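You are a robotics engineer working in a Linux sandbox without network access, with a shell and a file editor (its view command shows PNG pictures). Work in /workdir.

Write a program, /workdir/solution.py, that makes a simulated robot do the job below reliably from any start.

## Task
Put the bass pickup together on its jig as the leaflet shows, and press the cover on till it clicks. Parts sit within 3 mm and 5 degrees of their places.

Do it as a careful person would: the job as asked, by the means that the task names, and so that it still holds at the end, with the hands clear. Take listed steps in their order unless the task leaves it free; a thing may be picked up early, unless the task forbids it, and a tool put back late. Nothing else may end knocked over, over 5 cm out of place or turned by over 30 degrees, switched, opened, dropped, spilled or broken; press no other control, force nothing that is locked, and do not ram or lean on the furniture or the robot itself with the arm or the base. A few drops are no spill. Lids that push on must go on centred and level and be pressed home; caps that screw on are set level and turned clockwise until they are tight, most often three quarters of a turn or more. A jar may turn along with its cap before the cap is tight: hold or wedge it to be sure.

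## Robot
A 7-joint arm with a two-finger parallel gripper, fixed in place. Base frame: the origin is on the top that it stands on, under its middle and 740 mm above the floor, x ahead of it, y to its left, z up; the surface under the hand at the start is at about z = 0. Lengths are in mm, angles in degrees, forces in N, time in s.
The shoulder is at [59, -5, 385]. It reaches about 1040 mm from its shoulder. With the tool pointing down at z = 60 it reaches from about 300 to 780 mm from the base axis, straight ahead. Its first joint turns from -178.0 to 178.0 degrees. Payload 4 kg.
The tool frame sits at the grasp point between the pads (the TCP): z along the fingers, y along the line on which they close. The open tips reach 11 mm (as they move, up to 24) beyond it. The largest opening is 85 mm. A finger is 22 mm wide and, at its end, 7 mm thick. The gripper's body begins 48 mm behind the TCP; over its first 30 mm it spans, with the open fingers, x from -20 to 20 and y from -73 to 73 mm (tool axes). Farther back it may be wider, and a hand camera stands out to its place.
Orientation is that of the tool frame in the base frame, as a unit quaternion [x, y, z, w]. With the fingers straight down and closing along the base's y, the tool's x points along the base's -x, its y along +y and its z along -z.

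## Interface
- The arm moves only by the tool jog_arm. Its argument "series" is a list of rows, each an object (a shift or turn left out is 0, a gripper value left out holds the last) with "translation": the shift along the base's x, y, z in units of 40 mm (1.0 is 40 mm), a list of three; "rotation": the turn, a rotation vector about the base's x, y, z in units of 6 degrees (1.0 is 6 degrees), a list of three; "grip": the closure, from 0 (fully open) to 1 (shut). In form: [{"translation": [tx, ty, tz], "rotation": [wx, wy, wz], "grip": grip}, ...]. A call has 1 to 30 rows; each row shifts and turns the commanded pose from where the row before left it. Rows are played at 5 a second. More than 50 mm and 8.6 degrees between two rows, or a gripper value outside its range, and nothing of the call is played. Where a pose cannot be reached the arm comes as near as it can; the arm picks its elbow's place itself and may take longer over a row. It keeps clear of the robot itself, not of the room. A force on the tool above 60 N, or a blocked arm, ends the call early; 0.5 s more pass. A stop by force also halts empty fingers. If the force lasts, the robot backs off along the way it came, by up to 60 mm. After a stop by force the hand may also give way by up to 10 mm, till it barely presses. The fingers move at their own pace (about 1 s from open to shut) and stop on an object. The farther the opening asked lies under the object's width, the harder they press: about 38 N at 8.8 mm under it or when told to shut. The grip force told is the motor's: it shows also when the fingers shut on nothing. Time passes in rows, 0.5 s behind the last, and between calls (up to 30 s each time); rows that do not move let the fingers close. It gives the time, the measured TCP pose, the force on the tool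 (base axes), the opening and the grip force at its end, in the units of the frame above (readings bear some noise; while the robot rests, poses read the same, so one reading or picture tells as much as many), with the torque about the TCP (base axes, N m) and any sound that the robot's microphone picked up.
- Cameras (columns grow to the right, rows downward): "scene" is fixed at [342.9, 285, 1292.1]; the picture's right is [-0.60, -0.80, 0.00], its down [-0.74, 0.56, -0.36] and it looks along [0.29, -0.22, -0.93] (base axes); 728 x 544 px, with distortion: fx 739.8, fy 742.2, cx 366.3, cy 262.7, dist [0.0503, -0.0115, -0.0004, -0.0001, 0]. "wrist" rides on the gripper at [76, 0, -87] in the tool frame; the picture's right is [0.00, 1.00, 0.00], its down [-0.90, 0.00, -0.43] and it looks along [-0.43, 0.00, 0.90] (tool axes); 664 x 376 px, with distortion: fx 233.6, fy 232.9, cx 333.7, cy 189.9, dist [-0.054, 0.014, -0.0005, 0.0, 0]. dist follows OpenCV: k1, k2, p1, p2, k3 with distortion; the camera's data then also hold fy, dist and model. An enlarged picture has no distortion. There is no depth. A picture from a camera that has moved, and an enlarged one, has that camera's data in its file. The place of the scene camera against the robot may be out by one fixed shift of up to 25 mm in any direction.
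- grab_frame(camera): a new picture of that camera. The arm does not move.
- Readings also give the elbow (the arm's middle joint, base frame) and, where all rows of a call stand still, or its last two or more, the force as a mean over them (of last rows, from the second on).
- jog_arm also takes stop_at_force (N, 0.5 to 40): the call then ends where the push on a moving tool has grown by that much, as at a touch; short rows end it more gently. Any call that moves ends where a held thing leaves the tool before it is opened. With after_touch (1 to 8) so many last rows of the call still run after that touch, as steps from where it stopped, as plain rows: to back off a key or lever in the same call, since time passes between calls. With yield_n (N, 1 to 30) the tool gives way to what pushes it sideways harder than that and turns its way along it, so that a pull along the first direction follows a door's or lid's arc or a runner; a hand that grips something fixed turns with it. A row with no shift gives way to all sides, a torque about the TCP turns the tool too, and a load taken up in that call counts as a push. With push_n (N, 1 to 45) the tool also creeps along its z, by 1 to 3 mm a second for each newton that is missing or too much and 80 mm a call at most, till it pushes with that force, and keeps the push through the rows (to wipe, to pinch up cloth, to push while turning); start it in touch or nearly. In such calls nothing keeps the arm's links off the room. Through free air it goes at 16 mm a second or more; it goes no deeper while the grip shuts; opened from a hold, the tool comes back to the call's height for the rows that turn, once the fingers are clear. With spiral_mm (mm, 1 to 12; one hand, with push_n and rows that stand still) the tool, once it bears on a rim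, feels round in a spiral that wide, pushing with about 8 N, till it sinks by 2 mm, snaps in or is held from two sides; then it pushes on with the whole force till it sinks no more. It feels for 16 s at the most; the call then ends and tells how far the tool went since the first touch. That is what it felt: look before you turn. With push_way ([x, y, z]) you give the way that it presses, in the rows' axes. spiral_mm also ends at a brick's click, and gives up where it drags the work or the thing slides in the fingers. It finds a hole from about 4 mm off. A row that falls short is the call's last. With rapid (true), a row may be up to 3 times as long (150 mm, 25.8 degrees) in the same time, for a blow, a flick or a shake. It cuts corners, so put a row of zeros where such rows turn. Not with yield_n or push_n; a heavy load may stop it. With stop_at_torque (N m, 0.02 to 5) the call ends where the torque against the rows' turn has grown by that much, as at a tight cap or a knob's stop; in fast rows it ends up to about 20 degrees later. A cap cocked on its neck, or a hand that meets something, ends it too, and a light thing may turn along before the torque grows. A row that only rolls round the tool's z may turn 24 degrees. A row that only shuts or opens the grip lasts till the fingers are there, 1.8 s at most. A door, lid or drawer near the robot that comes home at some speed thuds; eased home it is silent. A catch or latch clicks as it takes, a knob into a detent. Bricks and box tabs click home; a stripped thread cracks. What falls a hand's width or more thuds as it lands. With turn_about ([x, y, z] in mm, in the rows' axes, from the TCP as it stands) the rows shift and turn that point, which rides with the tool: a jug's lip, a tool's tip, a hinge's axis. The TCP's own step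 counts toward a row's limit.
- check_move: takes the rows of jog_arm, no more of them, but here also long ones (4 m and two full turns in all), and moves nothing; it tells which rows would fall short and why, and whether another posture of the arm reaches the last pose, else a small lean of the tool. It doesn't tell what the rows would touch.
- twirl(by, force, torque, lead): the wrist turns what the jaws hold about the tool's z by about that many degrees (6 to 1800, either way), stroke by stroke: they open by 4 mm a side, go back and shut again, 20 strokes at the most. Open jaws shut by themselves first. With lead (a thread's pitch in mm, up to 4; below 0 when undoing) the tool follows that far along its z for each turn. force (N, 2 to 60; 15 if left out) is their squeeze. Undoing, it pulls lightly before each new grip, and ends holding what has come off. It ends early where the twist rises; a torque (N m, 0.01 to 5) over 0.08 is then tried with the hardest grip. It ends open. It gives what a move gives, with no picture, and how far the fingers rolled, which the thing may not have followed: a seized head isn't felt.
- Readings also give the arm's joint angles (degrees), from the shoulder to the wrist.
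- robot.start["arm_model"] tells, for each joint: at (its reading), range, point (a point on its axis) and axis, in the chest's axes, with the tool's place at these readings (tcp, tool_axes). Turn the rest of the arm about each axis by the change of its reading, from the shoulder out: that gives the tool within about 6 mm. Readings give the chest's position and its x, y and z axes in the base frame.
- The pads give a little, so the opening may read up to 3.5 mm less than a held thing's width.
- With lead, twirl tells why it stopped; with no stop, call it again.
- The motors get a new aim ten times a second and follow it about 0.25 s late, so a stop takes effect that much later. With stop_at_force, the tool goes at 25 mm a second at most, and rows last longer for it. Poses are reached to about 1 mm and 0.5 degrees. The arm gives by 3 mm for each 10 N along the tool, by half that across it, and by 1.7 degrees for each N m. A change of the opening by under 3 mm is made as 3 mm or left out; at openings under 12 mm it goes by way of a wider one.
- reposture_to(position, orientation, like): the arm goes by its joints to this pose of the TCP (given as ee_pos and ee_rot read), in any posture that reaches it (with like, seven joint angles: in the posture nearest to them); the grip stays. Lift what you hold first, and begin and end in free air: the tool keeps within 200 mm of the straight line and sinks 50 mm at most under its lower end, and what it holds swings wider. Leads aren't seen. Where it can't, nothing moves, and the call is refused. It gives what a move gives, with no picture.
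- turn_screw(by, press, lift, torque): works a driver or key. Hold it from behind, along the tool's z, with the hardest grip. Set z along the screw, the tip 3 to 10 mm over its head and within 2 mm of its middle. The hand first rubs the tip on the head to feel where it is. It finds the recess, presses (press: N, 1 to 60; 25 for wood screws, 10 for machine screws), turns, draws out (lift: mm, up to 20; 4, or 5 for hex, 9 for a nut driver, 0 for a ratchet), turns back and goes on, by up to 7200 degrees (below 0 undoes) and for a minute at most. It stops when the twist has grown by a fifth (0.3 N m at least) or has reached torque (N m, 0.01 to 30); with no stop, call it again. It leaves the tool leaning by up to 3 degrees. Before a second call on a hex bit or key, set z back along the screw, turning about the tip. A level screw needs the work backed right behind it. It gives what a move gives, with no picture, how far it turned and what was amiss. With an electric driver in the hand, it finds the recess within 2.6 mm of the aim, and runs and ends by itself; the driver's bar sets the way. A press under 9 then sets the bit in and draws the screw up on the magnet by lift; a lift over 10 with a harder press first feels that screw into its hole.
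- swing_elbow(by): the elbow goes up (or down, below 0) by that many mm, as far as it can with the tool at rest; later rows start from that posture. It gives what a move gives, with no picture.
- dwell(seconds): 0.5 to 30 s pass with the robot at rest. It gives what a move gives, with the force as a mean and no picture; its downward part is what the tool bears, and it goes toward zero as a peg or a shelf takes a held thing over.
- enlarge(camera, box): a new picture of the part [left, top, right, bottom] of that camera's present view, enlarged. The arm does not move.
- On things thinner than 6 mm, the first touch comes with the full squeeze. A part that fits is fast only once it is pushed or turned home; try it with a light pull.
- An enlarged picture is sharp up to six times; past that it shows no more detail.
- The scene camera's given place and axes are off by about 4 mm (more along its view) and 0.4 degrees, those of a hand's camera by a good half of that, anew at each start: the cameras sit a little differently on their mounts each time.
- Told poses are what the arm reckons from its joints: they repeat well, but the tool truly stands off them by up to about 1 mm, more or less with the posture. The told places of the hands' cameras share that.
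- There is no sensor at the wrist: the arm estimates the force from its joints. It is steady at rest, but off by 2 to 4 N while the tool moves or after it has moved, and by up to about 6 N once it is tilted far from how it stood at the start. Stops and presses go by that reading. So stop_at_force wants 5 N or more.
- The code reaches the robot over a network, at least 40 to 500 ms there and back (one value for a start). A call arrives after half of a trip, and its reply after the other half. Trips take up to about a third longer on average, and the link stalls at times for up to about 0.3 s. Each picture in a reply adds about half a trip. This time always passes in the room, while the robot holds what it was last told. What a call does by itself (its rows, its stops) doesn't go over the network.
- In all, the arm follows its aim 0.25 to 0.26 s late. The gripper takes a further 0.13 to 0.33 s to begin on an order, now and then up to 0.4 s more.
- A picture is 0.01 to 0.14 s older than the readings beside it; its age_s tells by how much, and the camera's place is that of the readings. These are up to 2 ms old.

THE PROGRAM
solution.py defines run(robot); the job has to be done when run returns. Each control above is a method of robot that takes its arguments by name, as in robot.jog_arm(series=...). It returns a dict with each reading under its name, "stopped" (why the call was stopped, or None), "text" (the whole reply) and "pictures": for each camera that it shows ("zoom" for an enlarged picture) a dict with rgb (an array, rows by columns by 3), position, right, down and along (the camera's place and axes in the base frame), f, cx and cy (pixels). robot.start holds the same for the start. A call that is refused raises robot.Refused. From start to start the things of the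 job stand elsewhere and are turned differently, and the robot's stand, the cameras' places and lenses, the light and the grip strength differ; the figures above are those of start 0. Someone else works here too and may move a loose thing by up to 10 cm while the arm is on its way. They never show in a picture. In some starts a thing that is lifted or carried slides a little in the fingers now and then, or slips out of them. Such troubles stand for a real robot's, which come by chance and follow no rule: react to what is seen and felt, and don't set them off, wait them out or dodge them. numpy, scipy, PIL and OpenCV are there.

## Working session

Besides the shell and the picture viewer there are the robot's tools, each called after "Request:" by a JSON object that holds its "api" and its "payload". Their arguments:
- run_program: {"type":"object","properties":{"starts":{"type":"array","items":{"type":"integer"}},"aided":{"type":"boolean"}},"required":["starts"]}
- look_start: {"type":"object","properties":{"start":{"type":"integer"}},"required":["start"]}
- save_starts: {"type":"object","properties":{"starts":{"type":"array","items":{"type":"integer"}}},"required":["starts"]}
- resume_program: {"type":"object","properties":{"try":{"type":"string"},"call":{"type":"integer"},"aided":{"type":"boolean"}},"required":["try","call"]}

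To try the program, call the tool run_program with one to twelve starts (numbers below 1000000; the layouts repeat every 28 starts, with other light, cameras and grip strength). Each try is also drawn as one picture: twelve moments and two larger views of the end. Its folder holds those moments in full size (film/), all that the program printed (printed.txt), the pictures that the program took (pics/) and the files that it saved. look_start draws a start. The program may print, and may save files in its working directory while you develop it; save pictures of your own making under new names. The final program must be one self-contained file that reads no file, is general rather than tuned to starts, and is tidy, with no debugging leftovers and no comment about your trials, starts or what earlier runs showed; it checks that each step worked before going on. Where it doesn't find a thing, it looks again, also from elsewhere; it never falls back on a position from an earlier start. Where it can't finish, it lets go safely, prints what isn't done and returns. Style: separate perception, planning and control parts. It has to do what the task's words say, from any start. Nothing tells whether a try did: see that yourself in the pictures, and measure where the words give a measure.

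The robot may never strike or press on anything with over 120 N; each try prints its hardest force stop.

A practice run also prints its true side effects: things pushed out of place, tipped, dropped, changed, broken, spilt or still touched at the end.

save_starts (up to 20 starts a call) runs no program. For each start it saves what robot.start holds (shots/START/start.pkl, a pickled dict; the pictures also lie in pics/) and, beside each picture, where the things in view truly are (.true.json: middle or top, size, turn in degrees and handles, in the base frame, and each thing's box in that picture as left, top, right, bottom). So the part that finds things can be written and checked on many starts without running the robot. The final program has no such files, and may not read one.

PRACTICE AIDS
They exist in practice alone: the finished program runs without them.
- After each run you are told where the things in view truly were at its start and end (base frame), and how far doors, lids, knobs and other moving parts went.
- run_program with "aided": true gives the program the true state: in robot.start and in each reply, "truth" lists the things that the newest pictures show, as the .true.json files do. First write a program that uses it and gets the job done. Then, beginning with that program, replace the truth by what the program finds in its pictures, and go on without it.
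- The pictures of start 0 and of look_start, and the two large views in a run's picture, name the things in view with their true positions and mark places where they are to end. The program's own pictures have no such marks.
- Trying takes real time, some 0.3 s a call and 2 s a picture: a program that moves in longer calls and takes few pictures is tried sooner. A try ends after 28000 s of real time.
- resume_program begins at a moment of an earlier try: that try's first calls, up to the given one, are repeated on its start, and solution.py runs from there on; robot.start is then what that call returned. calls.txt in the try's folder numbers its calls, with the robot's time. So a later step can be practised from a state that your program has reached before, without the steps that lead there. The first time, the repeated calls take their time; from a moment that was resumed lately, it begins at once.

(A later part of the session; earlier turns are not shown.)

```bash
cd /workdir && cat dev/src/30_vision.py dev/src/35_detect.py
```

```text
# ======================================================================================
# Perception: pictures
# ======================================================================================

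# Colours against the green mat: log(red / green), log(blue / green), their spreads, and the
# range of log(green).
COLOURS = {
    "mat": (0.00, 0.00, 0.06, 0.06, (-1.0, 0.45)),
    "walnut": (0.52, -0.13, 0.08, 0.10, (-0.7, 0.15)),
    "beech": (0.43, -0.19, 0.07, 0.08, (0.1, 0.75)),
    "brass": (0.48, -0.72, 0.14, 0.24, (-0.6, 1.1)),
    "black": (0.24, 0.15, 0.09, 0.10, (-1.6, -0.05)),
    "cream": (0.30, -0.03, 0.06, 0.06, (0.35, 1.1)),
    "steel": (0.27, 0.04, 0.09, 0.09, (0.3, 1.6)),
    "paper": (0.25, 0.08, 0.07, 0.08, (0.45, 1.5)),
}


class View:
    """A picture without distortion, with the camera's place and what blocks its sight."""

    def __init__(self, picture):
        self.focal = float(picture["f"])
        self.centre = np.array([picture["cx"], picture["cy"]], float)
        axes = np.array([picture["right"], picture["down"], picture["along"]], float).T
        self.pose = pose(picture["position"], Rotation.from_matrix(axes).as_matrix())
        self.hiders = []
        self.rgb = self._undistorted(picture).astype(np.float32)
        self.size = np.array(self.rgb.shape[1::-1])
        self.smooth = cv2.GaussianBlur(self.rgb, (0, 0), 0.6 if "dist" in picture else 1.0)

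    def _undistorted(self, picture):
        rgb = np.ascontiguousarray(picture["rgb"])
        if picture.get("dist") is None:
            return rgb
        (cx, cy), f = self.centre, self.focal
        lens = np.array([[f, 0, cx], [0, picture.get("fy", f), cy], [0, 0, 1]])
        ideal = np.array([[f, 0, cx], [0, f, cy], [0, 0, 1]])
        maps = cv2.initUndistortRectifyMap(lens, np.array(picture["dist"], float), None, ideal,
                                           rgb.shape[1::-1], cv2.CV_32FC1)
        return cv2.remap(rgb, *maps, cv2.INTER_CUBIC, borderMode=cv2.BORDER_REPLICATE)

    @property
    def eye(self):
        return self.pose[:3, 3]

    def local(self, points):
        return apply(inverse(self.pose), points)

    def pixels(self, local):
        return local[..., :2] / np.maximum(local[..., 2:], 1.0) * self.focal + self.centre

    def contains(self, pixels, border=3):
        return np.all((pixels > border) & (pixels < self.size - 1 - border), axis=-1)

    def shows(self, points, hiders=()):
        """Which of the points lie in the picture with nothing in front of them."""
        local = self.local(points)
        free = self.contains(self.pixels(local)) & (local[:, 2] > 20)
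        for frame, block in self.hiders + list(hiders):
            back = inverse(frame)
            free &= ~crosses(block, apply(back, points), apply(back, self.eye))
        return free

    def free_mask(self):
        mask = np.ones(self.rgb.shape[:2], np.uint8)
        for frame, block in self.hiders:
            outline = self.pixels(self.local(apply(frame, corners(block))))
            cv2.fillConvexPoly(mask, cv2.convexHull(np.clip(outline, -4e3, 4e3).astype(np.int32)), 0)
        return cv2.erode(mask, np.ones((5, 5), np.uint8), borderValue=0).astype(np.float32)

    def relative_colours(self):
        """The picture divided by the mat's colour, which takes out exposure and colour cast."""
        rgb = self.rgb + 4.0
        soft = cv2.blur(rgb, (5, 5))[::3, ::3].reshape(-1, 3)
        redness = soft[:, 0] / soft[:, 1]
        lit = soft[:, 1] > 30
        greenest = np.percentile(redness[lit], 3) if lit.any() else 1.0
        mat = lit & (redness < greenest + 0.08) & (soft[:, 2] < soft[:, 1])
        return rgb / (np.median(soft[mat], axis=0) if mat.any() else np.median(soft, axis=0))


def sample(image, pixels):
    flat = pixels.reshape(len(pixels), -1, 2).astype(np.float32)
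    values = cv2.remap(image, flat, None, cv2.INTER_LINEAR, borderMode=cv2.BORDER_REPLICATE)
    return values.reshape(pixels.shape[:-1] + image.shape[2:])


def likeness(colours, name):
    """From 0 to 1: how much colours that are relative to the mat look like a material."""
    red, blue, red_spread, blue_spread, (dark, light) = COLOURS[name]
    r, g, b = np.moveaxis(np.log(np.maximum(colours, 1e-3)), -1, 0)
    off = ((r - g - red) / red_spread) ** 2 + ((b - g - blue) / blue_spread) ** 2
    off += ((g - np.clip(g, dark, light)) / 0.08) ** 2
    return (1 / (1 + (off / 2.5) ** 3)).astype(np.float32)


# ======================================================================================
# Perception: fitting models to the edges in pictures
# ======================================================================================

@dataclass
class Edges:
    """Model points and, for each, the plane through the eye in which its edge was found."""

    view: View
    points: np.ndarray
    normals: np.ndarray
    found: np.ndarray
    grain: float

    def misfit(self, motion=np.eye(4)):
        return dot(self.normals, apply(motion, self.points) - self.view.eye)


def find_edges(view, things, reach, hiders=()):
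    """Looks across each visible model edge, up to `reach` mm, for the nearest clear step."""
    points, tangents = [], []
    for thing in things:
        outline, shows = thing.shape.contour(apply(inverse(thing.pose), view.eye))
        outline = apply(thing.pose, outline)
        others = solids_of(other for other in things if other is not thing)
        shows &= view.shows(outline, list(hiders) + others)
        points.append(outline[shows])
        tangents.append(thing.shape.tangent[shows] @ thing.pose[:3, :3].T)
    points, tangents = np.vstack(points), np.vstack(tangents)
    if len(points) < 6:
        return None
    local = view.local(points)
    grain = float(np.median(local[:, 2])) / view.focal
    pixels = view.pixels(local)
    along = unit(view.pixels(view.local(points + 0.1 * tangents)) - pixels)
    across = along[:, ::-1] * (1, -1)
    span = int(np.clip(reach / grain, 2, 60))
    offsets = np.arange(-span - 2, span + 3)
    stagger = np.array([-1, 0, 1]) * np.clip(0.4 / grain, 0.7, 3.0)
    grid = (pixels[:, None, None] + along[:, None, None] * stagger[:, None, None]
            + across[:, None, None] * offsets[:, None])
    profile = sample(view.smooth, grid).mean(1)
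    step = np.linalg.norm(profile[:, 2:] - profile[:, :-2], axis=2)
    step /= profile.mean((1, 2))[:, None] + 25.0
    before, here, after = step[:, :-2], step[:, 1:-1], step[:, 2:]
    peaks = here * (here >= before) * (here >= after)
    best = np.arange(len(points)), (peaks * np.exp(-(offsets[2:-2] / span) ** 2)).argmax(1)
    bend = np.minimum(before[best] - 2 * here[best] + after[best], -1e-6)
    shift = offsets[2:-2][best[1]] + np.clip(0.5 * (before[best] - after[best]) / bend, -0.5, 0.5)
    seen = pixels + across * shift[:, None]
    rays = np.c_[(seen - view.centre) / view.focal, np.ones(len(seen))]
    normals = unit(np.cross(rays, np.c_[along, 0 * shift])) @ view.pose[:3, :3].T
    return Edges(view, points, normals, (peaks[best] > 0.045) & view.contains(seen), grain)


def edge_weights(edges, misfit, reach):
    scale = max(0.25 * reach, 0.6 * edges.grain)
    return edges.found / (1 + (misfit / scale) ** 2) ** 2 / (0.2 + edges.grain) ** 2


def match_of(all_edges):
    """The share of the visible model edges that lie on edges in the pictures."""
    hits = sum(np.sum(e.found & (np.abs(e.misfit()) < 0.22 + 0.55 * e.grain)) / e.grain ** 2
               for e in all_edges)
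    count = sum(len(e.points) / e.grain ** 2 for e in all_edges)
    return float(hits / count) if count else 0.0


def narrowing(reach):
    """Search widths from the given one down to a fine one."""
    return np.geomspace(max(reach, 0.9), 0.7, 3 + int(reach > 1.6) + 2 * int(reach > 3.5))


def fit_motion(things, views, spread, reach, axes=np.eye(3), hiders=(), pivot=None):
    """The one rigid motion that lays the things on their edges, and how well they then match.

    `spread` tells how far the shifts along `axes` and the turns about them may be trusted to go.
    """
    pivot = things[0].middle if pivot is None else pivot
    stiffness = np.diag(np.asarray(spread, float) ** -2)
    change, motion = np.zeros(6), np.eye(4)

    def moved_edges(width):
        moved = [Thing(thing.shape, motion @ thing.pose) for thing in things]
        return [e for e in (find_edges(view, moved, width, hiders) for view in views) if e]

    for width in narrowing(reach):
        all_edges = moved_edges(width)
        centre = apply(motion, pivot)
        rows = [(e, e.misfit(), np.c_[e.normals @ axes,
                                      np.radians(np.cross(e.points - centre, e.normals) @ axes)])
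                for e in all_edges]
        step = np.zeros(6)
        for softness in (3.0, 2.0, 1.0, 1.0):
            matrix, vector = stiffness.copy(), stiffness @ change
            for edges, misfit, slope in rows:
                weights = edge_weights(edges, misfit + slope @ step, width * softness)
                matrix += slope.T @ (slope * weights[:, None])
                vector += slope.T @ (weights * misfit)
            step = -np.linalg.solve(matrix, vector)
        change += step
        motion = pose(pivot + axes @ change[:3], turn(axes @ change[3:])) @ pose(-pivot)
    return motion, match_of(moved_edges(0.7))


def fit(thing, views, spread, reach, axes=np.eye(3), hiders=()):
    motion, match = fit_motion([thing], views, spread, reach, axes, hiders)
    return Thing(thing.shape, motion @ thing.pose, match)


def best_fit(guesses, views, spread, reach, enough, axes=np.eye(3), hiders=()):
    """Fits one guess after the other until one matches well enough; gives the best."""
    best = None
    for guess in guesses:
        result = fit(guess, views, spread, reach, axes, hiders)
        if best is None or result.match > best.match + 0.02:
            best = result
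        if best.match >= enough:
            break
    return best


# ======================================================================================
# Perception: finding things on the table
# ======================================================================================

LYING_FLAT = (8, 8, 0.7, 0.1, 0.1, 8)
LYING_ANYHOW = (8, 8, 8, 8, 8, 8)
MATERIALS = {JIG: "walnut", REST: "beech", BLOCK: "beech", PLATE: "brass", BAR: "black",
             COIL: "black", COVER: "cream", LYING_POLE: "steel"}
IN_HAND = (0.5, 0.3, 0.3, 0.4, 1.0, 0.4)
SLID_IN_HAND = (2.0, 0.3, 3.0, 0.6, 6.0, 0.6)
GOOD_MATCH = 0.55


class TopView:
    """Pictures joined into one view from straight above, sharp at a chosen height."""

    def __init__(self, views, centre, half_size, cell=2.0):
        self.centre, self.cell = np.asarray(centre, float)[:2], cell
        self.count = 2 * int(half_size / cell) + 1
        self.layers = [(view, np.dstack([view.relative_colours(), view.free_mask()]))
                       for view in views]

    def place(self, cells):
        return (np.asarray(cells) - self.count // 2) * self.cell + self.centre

    def colours_at(self, points):
        """The colours at a grid of points, from the steepest views; zero where none sees."""
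        total = np.zeros(points.shape[:-1] + (4,), np.float32)
        for view, layer in self.layers:
            local = view.local(points)
            values = sample(layer, np.clip(view.pixels(local), -2, view.size + 1))
            steepness = (view.eye[2] - points[..., 2]) / np.linalg.norm(local, axis=-1)
            weight = values[..., 3] * (local[..., 2] > 20) * steepness ** 12
            weight *= (view.focal / view.eye[2]) ** 2
            values[..., 3] = 1.0
            total += values * weight[..., None]
        return total[..., :3] / np.maximum(total[..., 3:], 1e-12)

    def colours(self, height):
        flat = self.place(np.dstack(np.meshgrid(*[np.arange(self.count)] * 2)))
        return self.colours_at(np.dstack([flat, np.full(flat.shape[:2], height)]))

    def share(self, points, *materials):
        colours = self.colours_at(np.asarray(points, float)[None])[0]
        seen = colours.any(axis=1)
        found = sum(likeness(colours[seen], name) for name in materials)
        return float(np.minimum(found, 1).mean()) if seen.any() else 0.0

    def search(self, terms, yaws, count, apart):
        """The best places (score, x, y, yaw) of a pattern of weighted rectangles.

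        A term is a map, a weight for its sum over a rectangle, and that rectangle's x and y span.
        """
        size = int(self.count * 1.42) | 1
        best, best_yaw = np.full((2, self.count, self.count), -9.0, np.float32)
        for yaw in yaws:
            warp = cv2.getRotationMatrix2D((self.count // 2,) * 2, yaw, 1.0)
            warp[:, 2] += (size - self.count) // 2
            turned, score = {}, np.zeros((size, size), np.float32)
            for layer, weight, x_span, y_span in terms:
                if id(layer) not in turned:
                    turned[id(layer)] = cv2.warpAffine(layer, warp, (size, size))
                low, high = np.array([x_span, y_span]).T / self.cell
                kernel = tuple(int(k) | 1 for k in high - low)
                means = cv2.blur(turned[id(layer)], kernel, borderType=cv2.BORDER_CONSTANT)
                score += weight * np.roll(means, -np.round((low + high) / 2).astype(int), (1, 0))
            score = cv2.warpAffine(score, warp, best.shape, flags=cv2.WARP_INVERSE_MAP | 1)
            best_yaw[score > best] = yaw
            best = np.maximum(best, score)
        places = []
        for _ in range(count):
            _, score, _, cell = cv2.minMaxLoc(best)
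            places.append((score, *self.place(cell), float(best_yaw[cell[::-1]])))
            cv2.circle(best, cell, int(apart / self.cell), -9.0, -1)
        return places


def rough_places(top, shape, base_height, count):
    """Places where a patch of the shape's colour and size lies on the table."""
    length, width, height = shape.size
    layer = likeness(top.colours(base_height + height), MATERIALS[shape])
    areas = [(length + 2 * grow) * (width + 2 * grow) for grow in (3, 9)]
    terms = [(layer, weight, (-length / 2 - grow, length / 2 + grow),
              (-width / 2 - grow, width / 2 + grow))
             for weight, grow in ((1.0, -1), (areas[0] / (areas[1] - areas[0]), 3),
                                  (-areas[1] / (areas[1] - areas[0]), 9))]
    around = rectangle(length / 2 + 16, width / 2 + 16, 0, 6.0)[0]
    on_mat = shape in (JIG, REST, BLOCK)
    ground = ("mat",) if on_mat else ("mat", "beech", "walnut", "brass")
    things = [Thing(shape, flat_pose(x, y, base_height, yaw), score)
              for score, x, y, yaw in top.search(terms, range(0, 180, 5), count, width * 0.9)]
    return [thing for thing in things
            if thing.match > 0.25 and top.share(apply(thing.pose, around), *ground) > 0.25]


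def views_of(thing, views, limit=3):
    """The views that show most of the thing, the finest first."""
    points = thing.bounds()
    useful = [view for view in views if view.shows(points).mean() > 0.4]
    return sorted(useful, key=lambda view: np.linalg.norm(view.eye - thing.middle) / view.focal)[:limit]


def along_sight(thing, view, rise):
    """The thing's pose, higher by `rise` but at the same place in the view."""
    sight = view.eye - thing.middle
    return shifted(thing.pose, sight * rise / sight[2])


def other_way_up(thing):
    """A bar that lies on its other side in the same place; other things stay as they are."""
    shape = {BAR: BAR_ON_EDGE, BAR_ON_EDGE: BAR}.get(thing.shape)
    return [Thing(shape, thing.pose)] if shape else []


def leaning_fit(thing, views, reach, hiders=()):
    """Fits a thing that may lean on something, from a spread of slopes."""
    def tipped(start, roll, pitch, shift=0.0):
        centre = pose(thing.shape.size[2] / 2 * EZ)
        return Thing(thing.shape, start @ centre @ pose((shift, 0, 0), turn((roll, pitch, 0))) @ inverse(centre))

    slopes = ((3, 0, 0), (9, 0, -8), (9, 0, 8), (14, 0, -13), (14, 0, 13), (14, 0, 0), (6, 20, 0),
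              (6, -20, 0), (12, 0, -24), (12, 0, 24), (-4, 0, -15), (-4, 0, 15), (2, 38, 0), (2, -38, 0))
    guesses = [tipped(along_sight(thing, views[0], rise), roll, pitch) for rise, roll, pitch in slopes]
    best = best_fit(guesses, views, LYING_ANYHOW, reach, 0.92, hiders=hiders)
    if 0.4 < best.match < 0.92:
        guesses = [tipped(best.pose, 0, pitch, shift) for shift in (0, -5, 5) for pitch in (0, -5, 5)]
        guesses += [tipped(best.pose, roll, 0) for roll in (-14, 14)]
        best = best_fit(guesses, views, LYING_ANYHOW, reach * 0.7, 0.92, hiders=hiders)
    return best


def settle(thing, views, hiders=(), reach=6.0):
    """Fits a roughly placed thing: lying flat if that matches, else leaning on something."""
    views = views_of(thing, views)
    if not views:
        return Thing(thing.shape, thing.pose)
    best = fit(thing, views, LYING_FLAT, reach, hiders=hiders)
    if thing.shape in (JIG, REST, BLOCK) or best.match > 0.85:
        return best
    for guess in other_way_up(thing):
        other = fit(guess, views, LYING_FLAT, reach, hiders=hiders)
        best = other if other.match > best.match + 0.08 else best
    if best.match < 0.82:
        leaning = leaning_fit(thing, views, reach, hiders)
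        if leaning.match > best.match + 0.12 and leaning.bounds()[:, 2].min() > -4:
            best = leaning
    return best


def plainest(thing, views, hiders=()):
    """A fitted thing as level, or else as only sloping lengthwise, unless it matches worse so."""
    level = levelled(thing.pose)
    slope = -np.degrees(np.arcsin(thing.pose[2, 0]))
    for start, pitch in ((level, 0.01), (level @ spin((0, slope, 0)), 5.0)):
        start = shifted(start, thing.middle - Thing(thing.shape, start).middle)
        plain = fit(Thing(thing.shape, start), views, (3, 3, 3, 0.01, pitch, 3), 1.5, level[:3, :3], hiders)
        if plain.match > thing.match - 0.06:
            return plain
    return thing


def fit_in_hand(held, tool, views):
    """Fits a held part where it was gripped, or else where it has slid between the pads."""
    axes = tool[:3, :3]
    part = fit(Thing(held.shape, tool @ held.pose), views, IN_HAND, 2.0, axes)
    if part.match < 0.85:
        pads = pose(tip_reach(10) * EZ)
        guesses = [Thing(held.shape, tool @ pads @ pose((x, 0, z), turn((0, pitch, 0))) @ inverse(pads) @ held.pose)
                   for pitch in (0, -5, 5, -11, 11) for x, z in ((0, 0), (0, 3), (-4, 0), (4, 0))]
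        slid = best_fit(guesses, views, SLID_IN_HAND, 3.0, 0.92, axes)
        part = slid if slid.match > part.match + 0.12 else part
    return part


def overlaps(thing, others):
    """Whether the thing's middle lies in the room that another one takes up."""
    for other in others:
        local = apply(inverse(other.pose), thing.middle)
        low, high = other.shape.blocks[0]
        twin = 8.0 * (thing.kind is other.kind)
        if np.all(local[:2] > low[:2] - 1) and np.all(local < high + (1, 1, 1 + twin)):
            return True
    return False


def find_things(top, views, shape, wanted, known=(), levels=(0.0,)):
    """Up to `wanted` things of a shape that are not among the known ones, the best first."""
    rough = [thing for level in levels for thing in rough_places(top, shape, level, wanted + 2)]
    parts = [thing for thing in known if thing.shape not in (JIG, REST, BLOCK, PLATE)]
    fitted = []
    for thing in rough:
        if not overlaps(thing, parts + [other for other in fitted if other.match > 0.8]):
            fitted.append(settle(thing, views, solids_of(known)))
    chosen = []
    for thing in sorted(fitted, key=lambda thing: -thing.match):
        if thing.match > GOOD_MATCH and not overlaps(thing, chosen + list(known)):
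            chosen.append(thing)
    if shape is REST:
        chosen = [with_rails_placed(top, thing) for thing in chosen]
    return chosen[:wanted]


def with_rails_placed(top, rest):
    """The rest is nearly symmetric; the bars lie on the half that holds the long rails."""
    xs, ys = np.meshgrid(np.arange(-30, 31, 4), np.arange(-62, -8, 3))
    points = np.c_[xs.ravel(), ys.ravel(), np.full(xs.size, RAIL_TOP)]
    turns = [rest.pose, rest.pose @ spin((0, 0, 180))]
    return Thing(REST, min(turns, key=lambda frame: top.share(apply(frame, points), "beech")),
                 rest.match)


def find_leaflet(top, views):
    """The leaflet, by its white lower edge on the mat and then by its outline."""
    colours = top.colours(0.0)
    paper, mat = likeness(colours, "paper"), likeness(colours, "mat")
    terms = [(paper, 1.0, (-205, 205), (1, 15)), (mat, 1.0, (-205, 205), (-15, -3)),
             (mat, 0.35, (-245, -220), (0, 30)), (mat, 0.35, (220, 245), (0, 30))]
    guesses = [Thing(LEAFLET, flat_pose(x, y, 1.0, yaw) @ spin((LEAFLET_SLOPE, 0, 0)))
               for score, x, y, yaw in top.search(terms, range(0, 360, 3), 4, 60) if score > 1.2]
    fitted = [fit(guess, views, (15, 15, 1, 0.3, 0.3, 4), 12.0) for guess in guesses]
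    return [thing for thing in sorted(fitted, key=lambda t: -t.match)[:1] if thing.match > 0.5]


def rests_on(thing, known):
    """Whether a small thing is clear of the known ones and has the table or one of them under it."""
    solids = solids_of(known) + [TABLE]
    under = [(thing.pose, box(2, 2, (-5, 0)))]
    return clearance(thing.solids, solids) > -3.5 and clearance(under, solids) < 1.5


def bright_spots(top, level):
    """Places where the small bright top of a pole piece may be, if it stands at that level."""
    colours = top.colours(level + POLE_LENGTH)
    steel = np.log(np.maximum(colours[..., 0] * colours[..., 2], 0.3)) / 2
    disc = cv2.getStructuringElement(cv2.MORPH_ELLIPSE, (15, 15))
    spots = cv2.GaussianBlur(cv2.morphologyEx(steel, cv2.MORPH_TOPHAT, disc), (0, 0), 2.0)
    strokes = [cv2.line(np.zeros((25, 25), np.uint8), tuple(12 - end), tuple(12 + end), 1)
               for end in np.round(circle(0, 12, 16)[0][:8, :2]).astype(int)]
    spots -= np.max([cv2.morphologyEx(spots, cv2.MORPH_OPEN, line) for line in strokes], axis=0)
    poles = []
    for _ in range(150):
        _, contrast, _, cell = cv2.minMaxLoc(spots)
        if contrast < 0.15:
            break
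        cv2.circle(spots, cell, 9, 0.0, -1)
        place = flat_pose(*top.place(cell), level)
        ground = top.share(apply(place, circle(0, 13, 24)[0]), "mat") if level == 0 else 0.5
        if ground > 0.2:
            poles.append(Thing(POLE, place, contrast * (0.5 + ground)))
    return poles


def pole_hints(views, centre, half_size, known, levels, fallen):
    """Places where a pole piece may stand, or lie if it has fallen; the clearest first."""
    top = TopView(views, centre, half_size, cell=1.0)
    hints = [hint for level in levels
             for hint in (rough_places(top, LYING_POLE, level, 12) if fallen else bright_spots(top, level))]
    chosen = []
    for hint in sorted(hints, key=lambda hint: -hint.match):
        if rests_on(hint, known) and not overlaps(hint, list(known) + chosen):
            chosen.append(hint)
    return chosen
```

```bash
cd /workdir && cat dev/src/40_eyes.py dev/src/50_planning.py dev/src/60_control.py
```

```text
# ======================================================================================
# Perception: the hand's camera
# ======================================================================================

class Eyes:
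    """Takes pictures with the hand's camera."""

    def __init__(self, robot, arm):
        self.robot, self.arm = robot, arm
        self.lens = View(robot.grab_frame(camera="wrist")["pictures"]["wrist"])
        self.told_mount = self.mount = inverse(arm.tool) @ self.lens.pose

    def _view(self, picture):
        view = View(picture)
        view.tool = pose(self.arm.tool[:3, 3], (view.pose @ inverse(self.told_mount))[:3, :3])
        view.pose = view.tool @ self.mount
        view.hiders = [(view.tool, block) for block in finger_blocks(self.arm.gap)]
        return view

    def calibrate(self):
        """Finds how the camera truly sits on the hand from a picture of the open pads."""
        span = box(14, self.arm.gap / 2 + 12, (-32, 18))
        view = self.close(apply(self.arm.tool, corners(span)))
        view.pose, view.hiders = self.told_mount, []
        pads, fits = pads_shape(self.arm.gap), []
        for shift in itertools.product((0, -3.5, 3.5), repeat=3):
            motion, match = fit_motion([Thing(pads, pose(shift))], [view], (9, 9, 9, 2, 2, 2),
                                       2.5, pivot=view.eye + shift)
            fits.append((match, motion @ pose(shift)))
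            if match > 0.9:
                break
        match, motion = max(fits, key=lambda entry: entry[0])
        self.mount = inverse(motion) @ self.told_mount
        return match

    def wide(self):
        return self._view(self.robot.grab_frame(camera="wrist")["pictures"]["wrist"])

    def _pixels(self, points):
        camera = self.arm.tool @ self.mount
        return self.lens.pixels(apply(inverse(camera), points))

    def faces(self, point):
        """Whether a point is near, well inside the picture and not behind the fingers."""
        local, eye = apply(inverse(self.arm.tool), point[None]), self.mount[:3, 3]
        hidden = any(crosses(block + [[-8.0], [8.0]], local, eye)[0]
                     for block in finger_blocks(self.arm.gap))
        sight = apply(self.arm.tool, eye) - point
        return (not hidden and self.lens.contains(self._pixels(point[None]), 35)[0]
                and np.linalg.norm(sight) < 360 and 12 < np.degrees(np.arccos(unit(sight)[2])) < 45)

    def close(self, points):
        """An enlarged picture of the part of the view that holds the points."""
        pixels, size = self._pixels(points), self.lens.size - 1
        low, high = np.clip(pixels.min(0), 0, size), np.clip(pixels.max(0), 0, size)
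        half = size / 2 * max(((high - low) / size).max(), 1 / 6)
        middle = np.clip((low + high) / 2, half, size - half)
        frame = [int(round(value)) for value in (*(middle - half), *(middle + half))]
        return self._view(self.robot.enlarge(camera="wrist", box=frame)["pictures"]["zoom"])


# ======================================================================================
# Planning: room, reach and paths
# ======================================================================================

SHOULDER = np.array([60.0, 0.0, 385.0])
HAND_LENGTH = 309.5
NEAREST_WRIST, FARTHEST_WRIST = 250.0, 721.0
MOST_TWIST = 140.0
DOWN = np.diag([1.0, -1.0, -1.0])
TABLE = (np.eye(4), box(2000, 2000, (-100, 0)))


def packed(solids):
    """Middles, axes and half sizes of boxes."""
    frames, blocks = (np.array(values) for values in zip(*solids))
    axes = frames[:, :3, :3].transpose(0, 2, 1)
    middles = frames[:, :3, 3] + np.einsum("ni,nij->nj", blocks.mean(1), axes)
    return middles, axes, (blocks[:, 1] - blocks[:, 0]) / 2


def clearance(ours, theirs, enough=40.0):
    """The least room between two sets of boxes, by separating axes; negative if they meet."""
    if not ours or not theirs:
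        return enough
    (middle_a, axes_a, half_a), (middle_b, axes_b, half_b) = packed(ours), packed(theirs)
    apart = middle_a[:, None] - middle_b
    outside = np.maximum(np.abs(np.einsum("abj,bij->abi", apart, axes_b)) - half_b, 0)
    a, b = np.nonzero(np.linalg.norm(outside, axis=2)
                      < np.linalg.norm(half_a, axis=1)[:, None] + enough)
    if not len(a):
        return enough
    crossed = np.cross(axes_a[a][:, :, None], axes_b[b][:, None]).reshape(-1, 9, 3)
    ways = np.concatenate([axes_a[a], axes_b[b], crossed], axis=1)
    usable = np.linalg.norm(ways, axis=2) > 1e-3
    ways = unit(ways)
    room = np.abs(dot(ways, apart[a, b][:, None]))
    for axes, half in ((axes_a[a], half_a[a]), (axes_b[b], half_b[b])):
        room -= dot(np.abs(ways @ axes.transpose(0, 2, 1)), half[:, None])
    return float(min(np.where(usable, room, -np.inf).max(1).min(), enough))


def swept(load, poses):
    """The boxes of a load, given in the tool frame, at each of the tool's poses."""
    return [(tool @ frame, block) for tool in poses for frame, block in load]


def hand_load(gap):
    return [(np.eye(4), block) for block in hand_blocks(gap)]


def polar(tool):
    """A tool pose as radius, bearing, height, twist against the bearing, roll and pitch."""
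    offset, pointing = tool[:3, 3] - SHOULDER, tool[:3, 2]
    swing = unit(np.cross(pointing, -EZ)) * np.degrees(np.arccos(np.clip(-pointing[2], -1, 1)))
    upright = turn(swing) @ tool[:3, :3]
    roll, pitch, _ = turn_vector(upright.T @ tool[:3, :3])
    return np.array([np.hypot(*offset[:2]), heading(offset), tool[2, 3],
                     wrap(heading(upright[:, 0]) - heading(offset)), roll, pitch])


def from_polar(radius, bearing, height, twist=0.0, roll=0.0, pitch=0.0):
    x, y, _ = SHOULDER + turn((0, 0, bearing))[:, 0] * radius
    return pose((x, y, height), turn((0, 0, bearing + twist)) @ DOWN @ turn((roll, pitch, 0)))


def in_reach(tool):
    wrist = apply(tool, -HAND_LENGTH * EZ) - SHOULDER
    return (np.hypot(*wrist[:2]) > NEAREST_WRIST and np.linalg.norm(wrist) < FARTHEST_WRIST
            and abs(polar(tool)[3]) < MOST_TWIST)


def raised(tool, height):
    return shifted(tool, height * EZ)


def raised_clear(tool, load, solids, room=20.0):
    """The pose, as much higher as the load needs to be clear of everything."""
    while clearance(swept(load, [tool]), solids) < room and tool[2, 3] < 420:
        tool = raised(tool, 15.0)
    return tool


def route(start, goal, load, solids, room=14.0):
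    """Poses that lead up, round the base as low as the room allows, and down to the goal."""
    ends = np.array([polar(start), polar(goal)])
    change = np.abs(ends[1] - ends[0])
    steps = int(max(distance(start, goal) / 28, (change[1] + change[3:].max()) / 7)) + 1
    for floor in np.arange(ends[:, 2].min(), 430.0, 10.0):
        ends[:, 2] = np.maximum(ends[:, 2], floor)
        poses = [from_polar(*values) for values in np.linspace(*ends, steps + 1)]
        if clearance(swept(load, poses), solids, room) >= room:
            break
    return poses[:1] + poses + poses[-1:] + [goal]


def viewpoint(point, height):
    """A pose of the tool from which the hand's camera looks down on a point."""
    radius, bearing = polar(pose(point))[:2]
    radius = np.clip(radius + 15, 275, 770)
    return from_polar(radius, bearing, height, pitch=max(radius - 640, 0) / 7)


def side_views(tool, load, solids, reach=55.0):
    """Poses to the left and right of the tool's, from which its camera sees depth."""
    poses = []
    for side in (-1, 1):
        for shift, rise in itertools.product((reach, 0.6 * reach), (5, 20, 35)):
            aside = raised(tool @ pose(side * shift * EY), rise)
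            if in_reach(aside) and clearance(swept(load, [aside]), solids) > 14:
                poses.append(aside)
                break
    return poses


# ======================================================================================
# Planning: grasps
# ======================================================================================

PITCHES = (0, 5, -5, 10, -10, 15, -15, 20, -20, 26, -26)
ACROSS, ENDWISE = (0, 180), (90, 270)
APPROACH = 38.0


@dataclass(frozen=True)
class Grip:
    """A way to hold a kind of part. Heights count from the part's underside."""

    width: float              # between the pads
    openings: tuple           # to come down with, the best first; the last is also for letting go
    tip_heights: tuple        # of the fingertips on the part, the best first
    offsets: tuple            # from the part's middle, square to the line on which the pads close
    turns: tuple = ACROSS     # of the hand against the part
    pitches: tuple = PITCHES  # of the hand, about the line on which the pads close
    rolls: tuple = (0,)
    righting: float = 0.0     # the change of pitch that sets a fallen part upright


SLIGHT, ASKEW = (0, 3, -3, 6, -6), (0, 8, -8, 17, -17)

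# The first grip of an upright part is for assembly; the others move it to a free spot.
GRIPS = {
    PLATE: (Grip(KEEPER_WIDTH, (17.4,), (2.5,), (0, -9, 9, -18, 18)),
            Grip(38.0, (56, 46), (0.8, 2.0), (0, -14, 14, -26, 26), rolls=ASKEW)),
    BAR: (Grip(BAR_WIDTH, (22, 16), (4.1,), (0, -8, 8)),
          Grip(BAR_WIDTH, (22, 16), (1.5, 5.0), (0, -14, 14, -26, 26), rolls=ASKEW),
          Grip(56.0, (70, 62), (2.0, 5.0), (0, -6, 6), ENDWISE)),
    COIL: (Grip(COIL_WIDTH, (52, 44, 39), (1.0, 7.0), (0, -12, 12, -24, 24), rolls=SLIGHT),
           Grip(COIL_WIDTH, (46, 39), (3.0, 8.0), (0, -20, 20, -36, 36), rolls=ASKEW)),
    POLE: (Grip(2 * POLE_RADIUS, (26, 16), (18.5,), (0,), tuple(range(0, 360, 15))),
           Grip(2 * POLE_RADIUS, (16,), (18.5, 22.5), (0, -7, 7), tuple(range(0, 360, 30)))),
    COVER: (Grip(COVER_WIDTH, (62, 55, 50), (8.0, 15.0), (0, -10, 10, -22, 22), rolls=SLIGHT),
            Grip(COVER_WIDTH, (56, 50), (10.0, 17.0), (0, -22, 22, -40, 40), rolls=ASKEW)),
    BAR_ON_EDGE: (Grip(56.0, (70, 62), (3.2, 4.5), (3,), ENDWISE, (-15, -10, -20), righting=64),
                  Grip(BAR_HEIGHT, (22, 15), (1.5, 5.5), (0, -14, 14, -26, 26), rolls=ASKEW),
                  Grip(56.0, (70, 62), (2.0, 5.5), (0, -7, 7), ENDWISE)),
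    LYING_POLE: (Grip(2 * POLE_RADIUS, (24, 15), (0.7,), (0,), ACROSS, (-30, -34, -27), righting=90),
                 Grip(2 * POLE_RADIUS, (24, 15), (0.8, 2.3), (0, -9, 9, -16, 16)),
                 Grip(POLE_LENGTH, (40, 32), (0.8, 3.5), (0, -5, 5, -9, 9), ENDWISE)),
}


@dataclass
class Grasp:
    """A way to take a part."""

    part: Thing
    grip: Grip
    hold: np.ndarray      # the tool in the part's frame
    cost: float
    opening: float = 0.0
    end: float = None     # the part's turn against its seat; None if it goes to a free spot first

    def tool(self, height=0.0):
        return self.part.pose @ raised(self.hold, height)

    def held(self, tool):
        """The part in the tool's frame, once the pads have centred it and lined it up."""
        part = Thing(self.part.shape, inverse(tool) @ self.part.pose)
        across = part.pose[:3, :3] @ unit(self.hold[:3, 1] * (1, 1, 0))
        twist = unit(np.cross(across, EY)) * np.degrees(np.arccos(np.clip(across[1], -1, 1)))
        return Thing(part.shape, pose(part.middle * (1, 0, 1), turn(twist)) @ shifted(part.pose, -part.middle))


def twist_cost(tool):
    return (abs(polar(tool)[3]) / 90) ** 3


def holds(part, grip):
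    """The grasps of one grip that are in reach; no corner of a pad on the part is too low."""
    for yaw, height, offset, pitch, roll in itertools.product(
            grip.turns, grip.tip_heights, grip.offsets, grip.pitches, grip.rolls):
        overhang = min(PAD_HALF_WIDTH, part.shape.size[int(grip.turns == ENDWISE)] / 2)
        tip = height + np.abs(np.sin(np.radians([pitch, roll]))) @ (overhang, grip.width / 2)
        hold = (spin((0, 0, yaw)) @ pose((offset, 0, tip), DOWN @ turn((roll, pitch, 0)))
                @ pose(-tip_reach(grip.width) * EZ))
        tool = part.pose @ hold
        if in_reach(tool) and in_reach(raised(tool, 2 * APPROACH)):
            cost = abs(offset) / 12 + abs(pitch - grip.pitches[0]) / 6 + (pitch < 0) * 0.3 + abs(roll) ** 0.7
            yield Grasp(part, grip, hold, cost + twist_cost(tool) + 2.0 * grip.tip_heights.index(height))


def with_room(grasp, solids):
    """Gives the grasp the best opening that has room on its way in; tells whether there is one."""
    way_in, options = [grasp.tool(height) for height in (0, 12, 25, APPROACH)], []
    room_above = clearance(swept(hand_load(FULL_OPENING), way_in[-1:]), solids, 12.0)
    for rank, opening in enumerate(grasp.grip.openings):
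        room = min(clearance(swept(hand_load(opening), way_in), solids, 5.0), room_above)
        if room > 0.4:
            options.append((0.7 * rank + 0.6 * (5.0 - room) + 0.2 * (12.0 - room_above), opening))
    if options:
        grasp.cost, grasp.opening = grasp.cost + min(options)[0], min(options)[1]
    return bool(options)


def best_grasps(options, usable, count=6):
    chosen = []
    for grasp in sorted(options, key=lambda grasp: grasp.cost):
        if len(chosen) >= count and grasp.cost > chosen[count - 1].cost:
            break
        if usable(grasp):
            chosen = sorted(chosen + [grasp], key=lambda grasp: grasp.cost)
    return chosen[:count]


def seating_grasps(part, seat, solids):
    """The ways to take a part straight to its seat, the best first."""
    def usable(grasp):
        held, ends = grasp.held(grasp.tool()), []
        body = [solid for solid in hand_load(grasp.grip.width) if solid[1][1, 2] < -20]
        for end in np.array(ACROSS) - 15 * round(yaw_of(grasp.hold) / 15):
            placed = seat @ spin((0, 0, end)) @ inverse(held.pose)
            room = clearance(swept(body, [placed]), solids, 12.0) if in_reach(placed) else 0.0
            if room > 0.5:
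                ends.append((twist_cost(placed) + 0.2 * (12.0 - room), end))
        if ends:
            grasp.cost, grasp.end = grasp.cost + min(ends)[0], min(ends)[1]
        return bool(ends) and with_room(grasp, solids)

    return [] if part.shape in FALLEN else best_grasps(holds(part, GRIPS[part.shape][0]), usable)


def parking_pose(held, grip, spots, solids):
    """The tool's pose that sets a held part upright on the first of the spots that has room."""
    upright = held.pose[:3, :3].T @ turn((0, grip.righting, 0))
    upright = turn((0, 0, -heading(upright[:, 1]) - 90)) @ upright
    load = hand_load(grip.openings[0]) + held.solids
    things = [solid for solid in solids if solid is not TABLE]
    for spot, twist in itertools.product(spots, (0, -45, 45, -90, 90)):
        tool = pose(spot, turn((0, 0, polar(pose(spot))[1] + twist)) @ upright)
        tool = shifted(tool, spot - apply(tool, held.middle))
        lowest = [apply(tool, points)[:, 2].min() for points in (held.bounds(), pad_corners(grip.width))]
        tool = raised(tool, -min(lowest))
        if (in_reach(tool) and in_reach(raised(tool, 2 * APPROACH))
                and clearance(swept(load, [tool]), things, 12.0) >= 12.0
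                and clearance(swept(load, [tool]), [TABLE], 1.0) > -1.0):
            return tool
    return None


def parking_grasps(part, spots, solids):
    """The ways to move a part to a free spot, and to set it upright there if it has fallen."""
    def usable(grasp):
        return with_room(grasp, solids) and parking_pose(
            grasp.held(grasp.tool()), grasp.grip, spots, solids) is not None

    for grip in GRIPS[part.shape][part.shape not in FALLEN:]:
        yield from best_grasps(holds(part, grip), usable, 3)


# ======================================================================================
# Control
# ======================================================================================

class Trouble(Exception):
    """A step did not go as planned."""


class Arm:
    """Moves the tool through poses. It keeps its own account of the commanded pose, since the
    motors reach that only to about a millimetre."""

    def __init__(self, robot):
        self.robot = robot
        self.closure = 0.0
        self.heard_click = False
        self._note(robot.start)
        self.aim = self.tool
        self.lag = np.zeros(3)

    def _note(self, reply):
        self.reply = reply
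        self.tool = pose(reply["ee_pos"], Rotation.from_quat(reply["ee_rot"]).as_matrix())
        self.gap = float(reply["finger_gap"])
        sounds = " ".join(line for line in reply["text"].splitlines() if line.startswith("heard"))
        self.heard_click |= "snap" in sounds or "click" in sounds

    def _anchor(self, reply):
        self._note(reply)
        self.aim = self.tool

    def _rows(self, poses, step, swing=8.0):
        rows, last = [], self.aim
        for frame in poses:
            shift = frame[:3, 3] - last[:3, 3]
            vector = turn_vector(frame[:3, :3] @ last[:3, :3].T)
            count = int(max(np.linalg.norm(shift) / step, np.linalg.norm(vector) / swing)) + 1
            rows += [{"translation": (shift / count / 40).tolist(),
                      "rotation": (vector / count / 6).tolist(), "grip": self.closure}] * count
            last = frame
        return rows

    def can_reach(self, poses):
        rows = self._rows(poses, 1000.0, 90.0)
        return "every row is in reach" in self.robot.check_move(series=rows[:30])["text"]

    def _play(self, poses, step, **options):
        """Plays the way through the poses; tells whether it ran to its end."""
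        rows = self._rows(poses + poses[-1:], step)
        for first in range(0, len(rows), 30):
            self._note(self.robot.jog_arm(series=rows[first:first + 30], **options))
            if self.reply["stopped"] or "out of reach" in self.reply["text"]:
                self.aim = self.tool
                if "left the tool" in self.reply["text"]:
                    raise Trouble("the part slipped out of the fingers")
                return False
        self.aim = poses[-1]
        if distance(self.aim, self.tool) > 2.5 or angle_between(self.aim, self.tool) > 1.5:
            self.aim = self.tool
        return True

    def move(self, poses, step=36.0):
        if not self._play(list(poses), step):
            raise Trouble(f"the arm was stopped on its way ({self.reply['stopped'] or 'reach'})")

    def home_in(self, goal, up, play):
        """Comes down to a pose in stages, and takes out the error that each stage shows.

        The motors pass over very small changes, so each correction rides on a longer move.
        """
        self.lag = np.zeros(3)
        for gains in ((1.0, 0.5), (0.4, 0.4), (0.3, 0.3)):
            self.move([shifted(goal, 7.0 * up - self.lag) @ spin((0, 0, 1.6))])
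            for height, gain in zip((3.5, 0.0), gains):
                self.move([shifted(goal, height * up - self.lag)])
                error = self.tool[:3, 3] - goal[:3, 3] - height * up
                self.lag += gain * error
            if np.linalg.norm(np.cross(error, up)) < play:
                return

    def feel(self, goal, up, step=3.0):
        """After homing in, goes slowly down to the goal or till a touch; gives what is left."""
        self._play([shifted(goal, -self.lag)], step, stop_at_force=8.0)
        return float((self.tool[:3, 3] - goal[:3, 3]) @ up)

    def press(self, force, seconds):
        """Pushes straight down with a set force."""
        rows = [{"grip": self.closure}] * int(5 * seconds)
        self._anchor(self.robot.jog_arm(series=rows, push_n=force, push_way=[0, 0, -1]))

    def rise(self, height):
        self.move([raised(self.aim, height)], step=12.0)

    def open_to(self, gap):
        self.closure = float(np.clip(1 - gap / FULL_OPENING, 0, 1))
        for _ in range(2):
            self._note(self.robot.jog_arm(series=[{"grip": self.closure}]))

    def shut(self):
        self.open_to(0.0)

    def unwind(self, goal):
        """Goes to a pose in free air in the plain posture: elbow up, wrist untwisted."""
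        _, bearing, _, twist, _, _ = polar(goal)
        self._anchor(self.robot.reposture_to(
            position=goal[:3, 3].tolist(), like=[bearing, 15, 0, 95, 0, 70, twist],
            orientation=Rotation.from_matrix(goal[:3, :3]).as_quat().tolist()))

    def raise_elbow(self):
        if abs(self.reply["joint angles"][2]) > 35:
            self._anchor(self.robot.swing_elbow(by=300))
```

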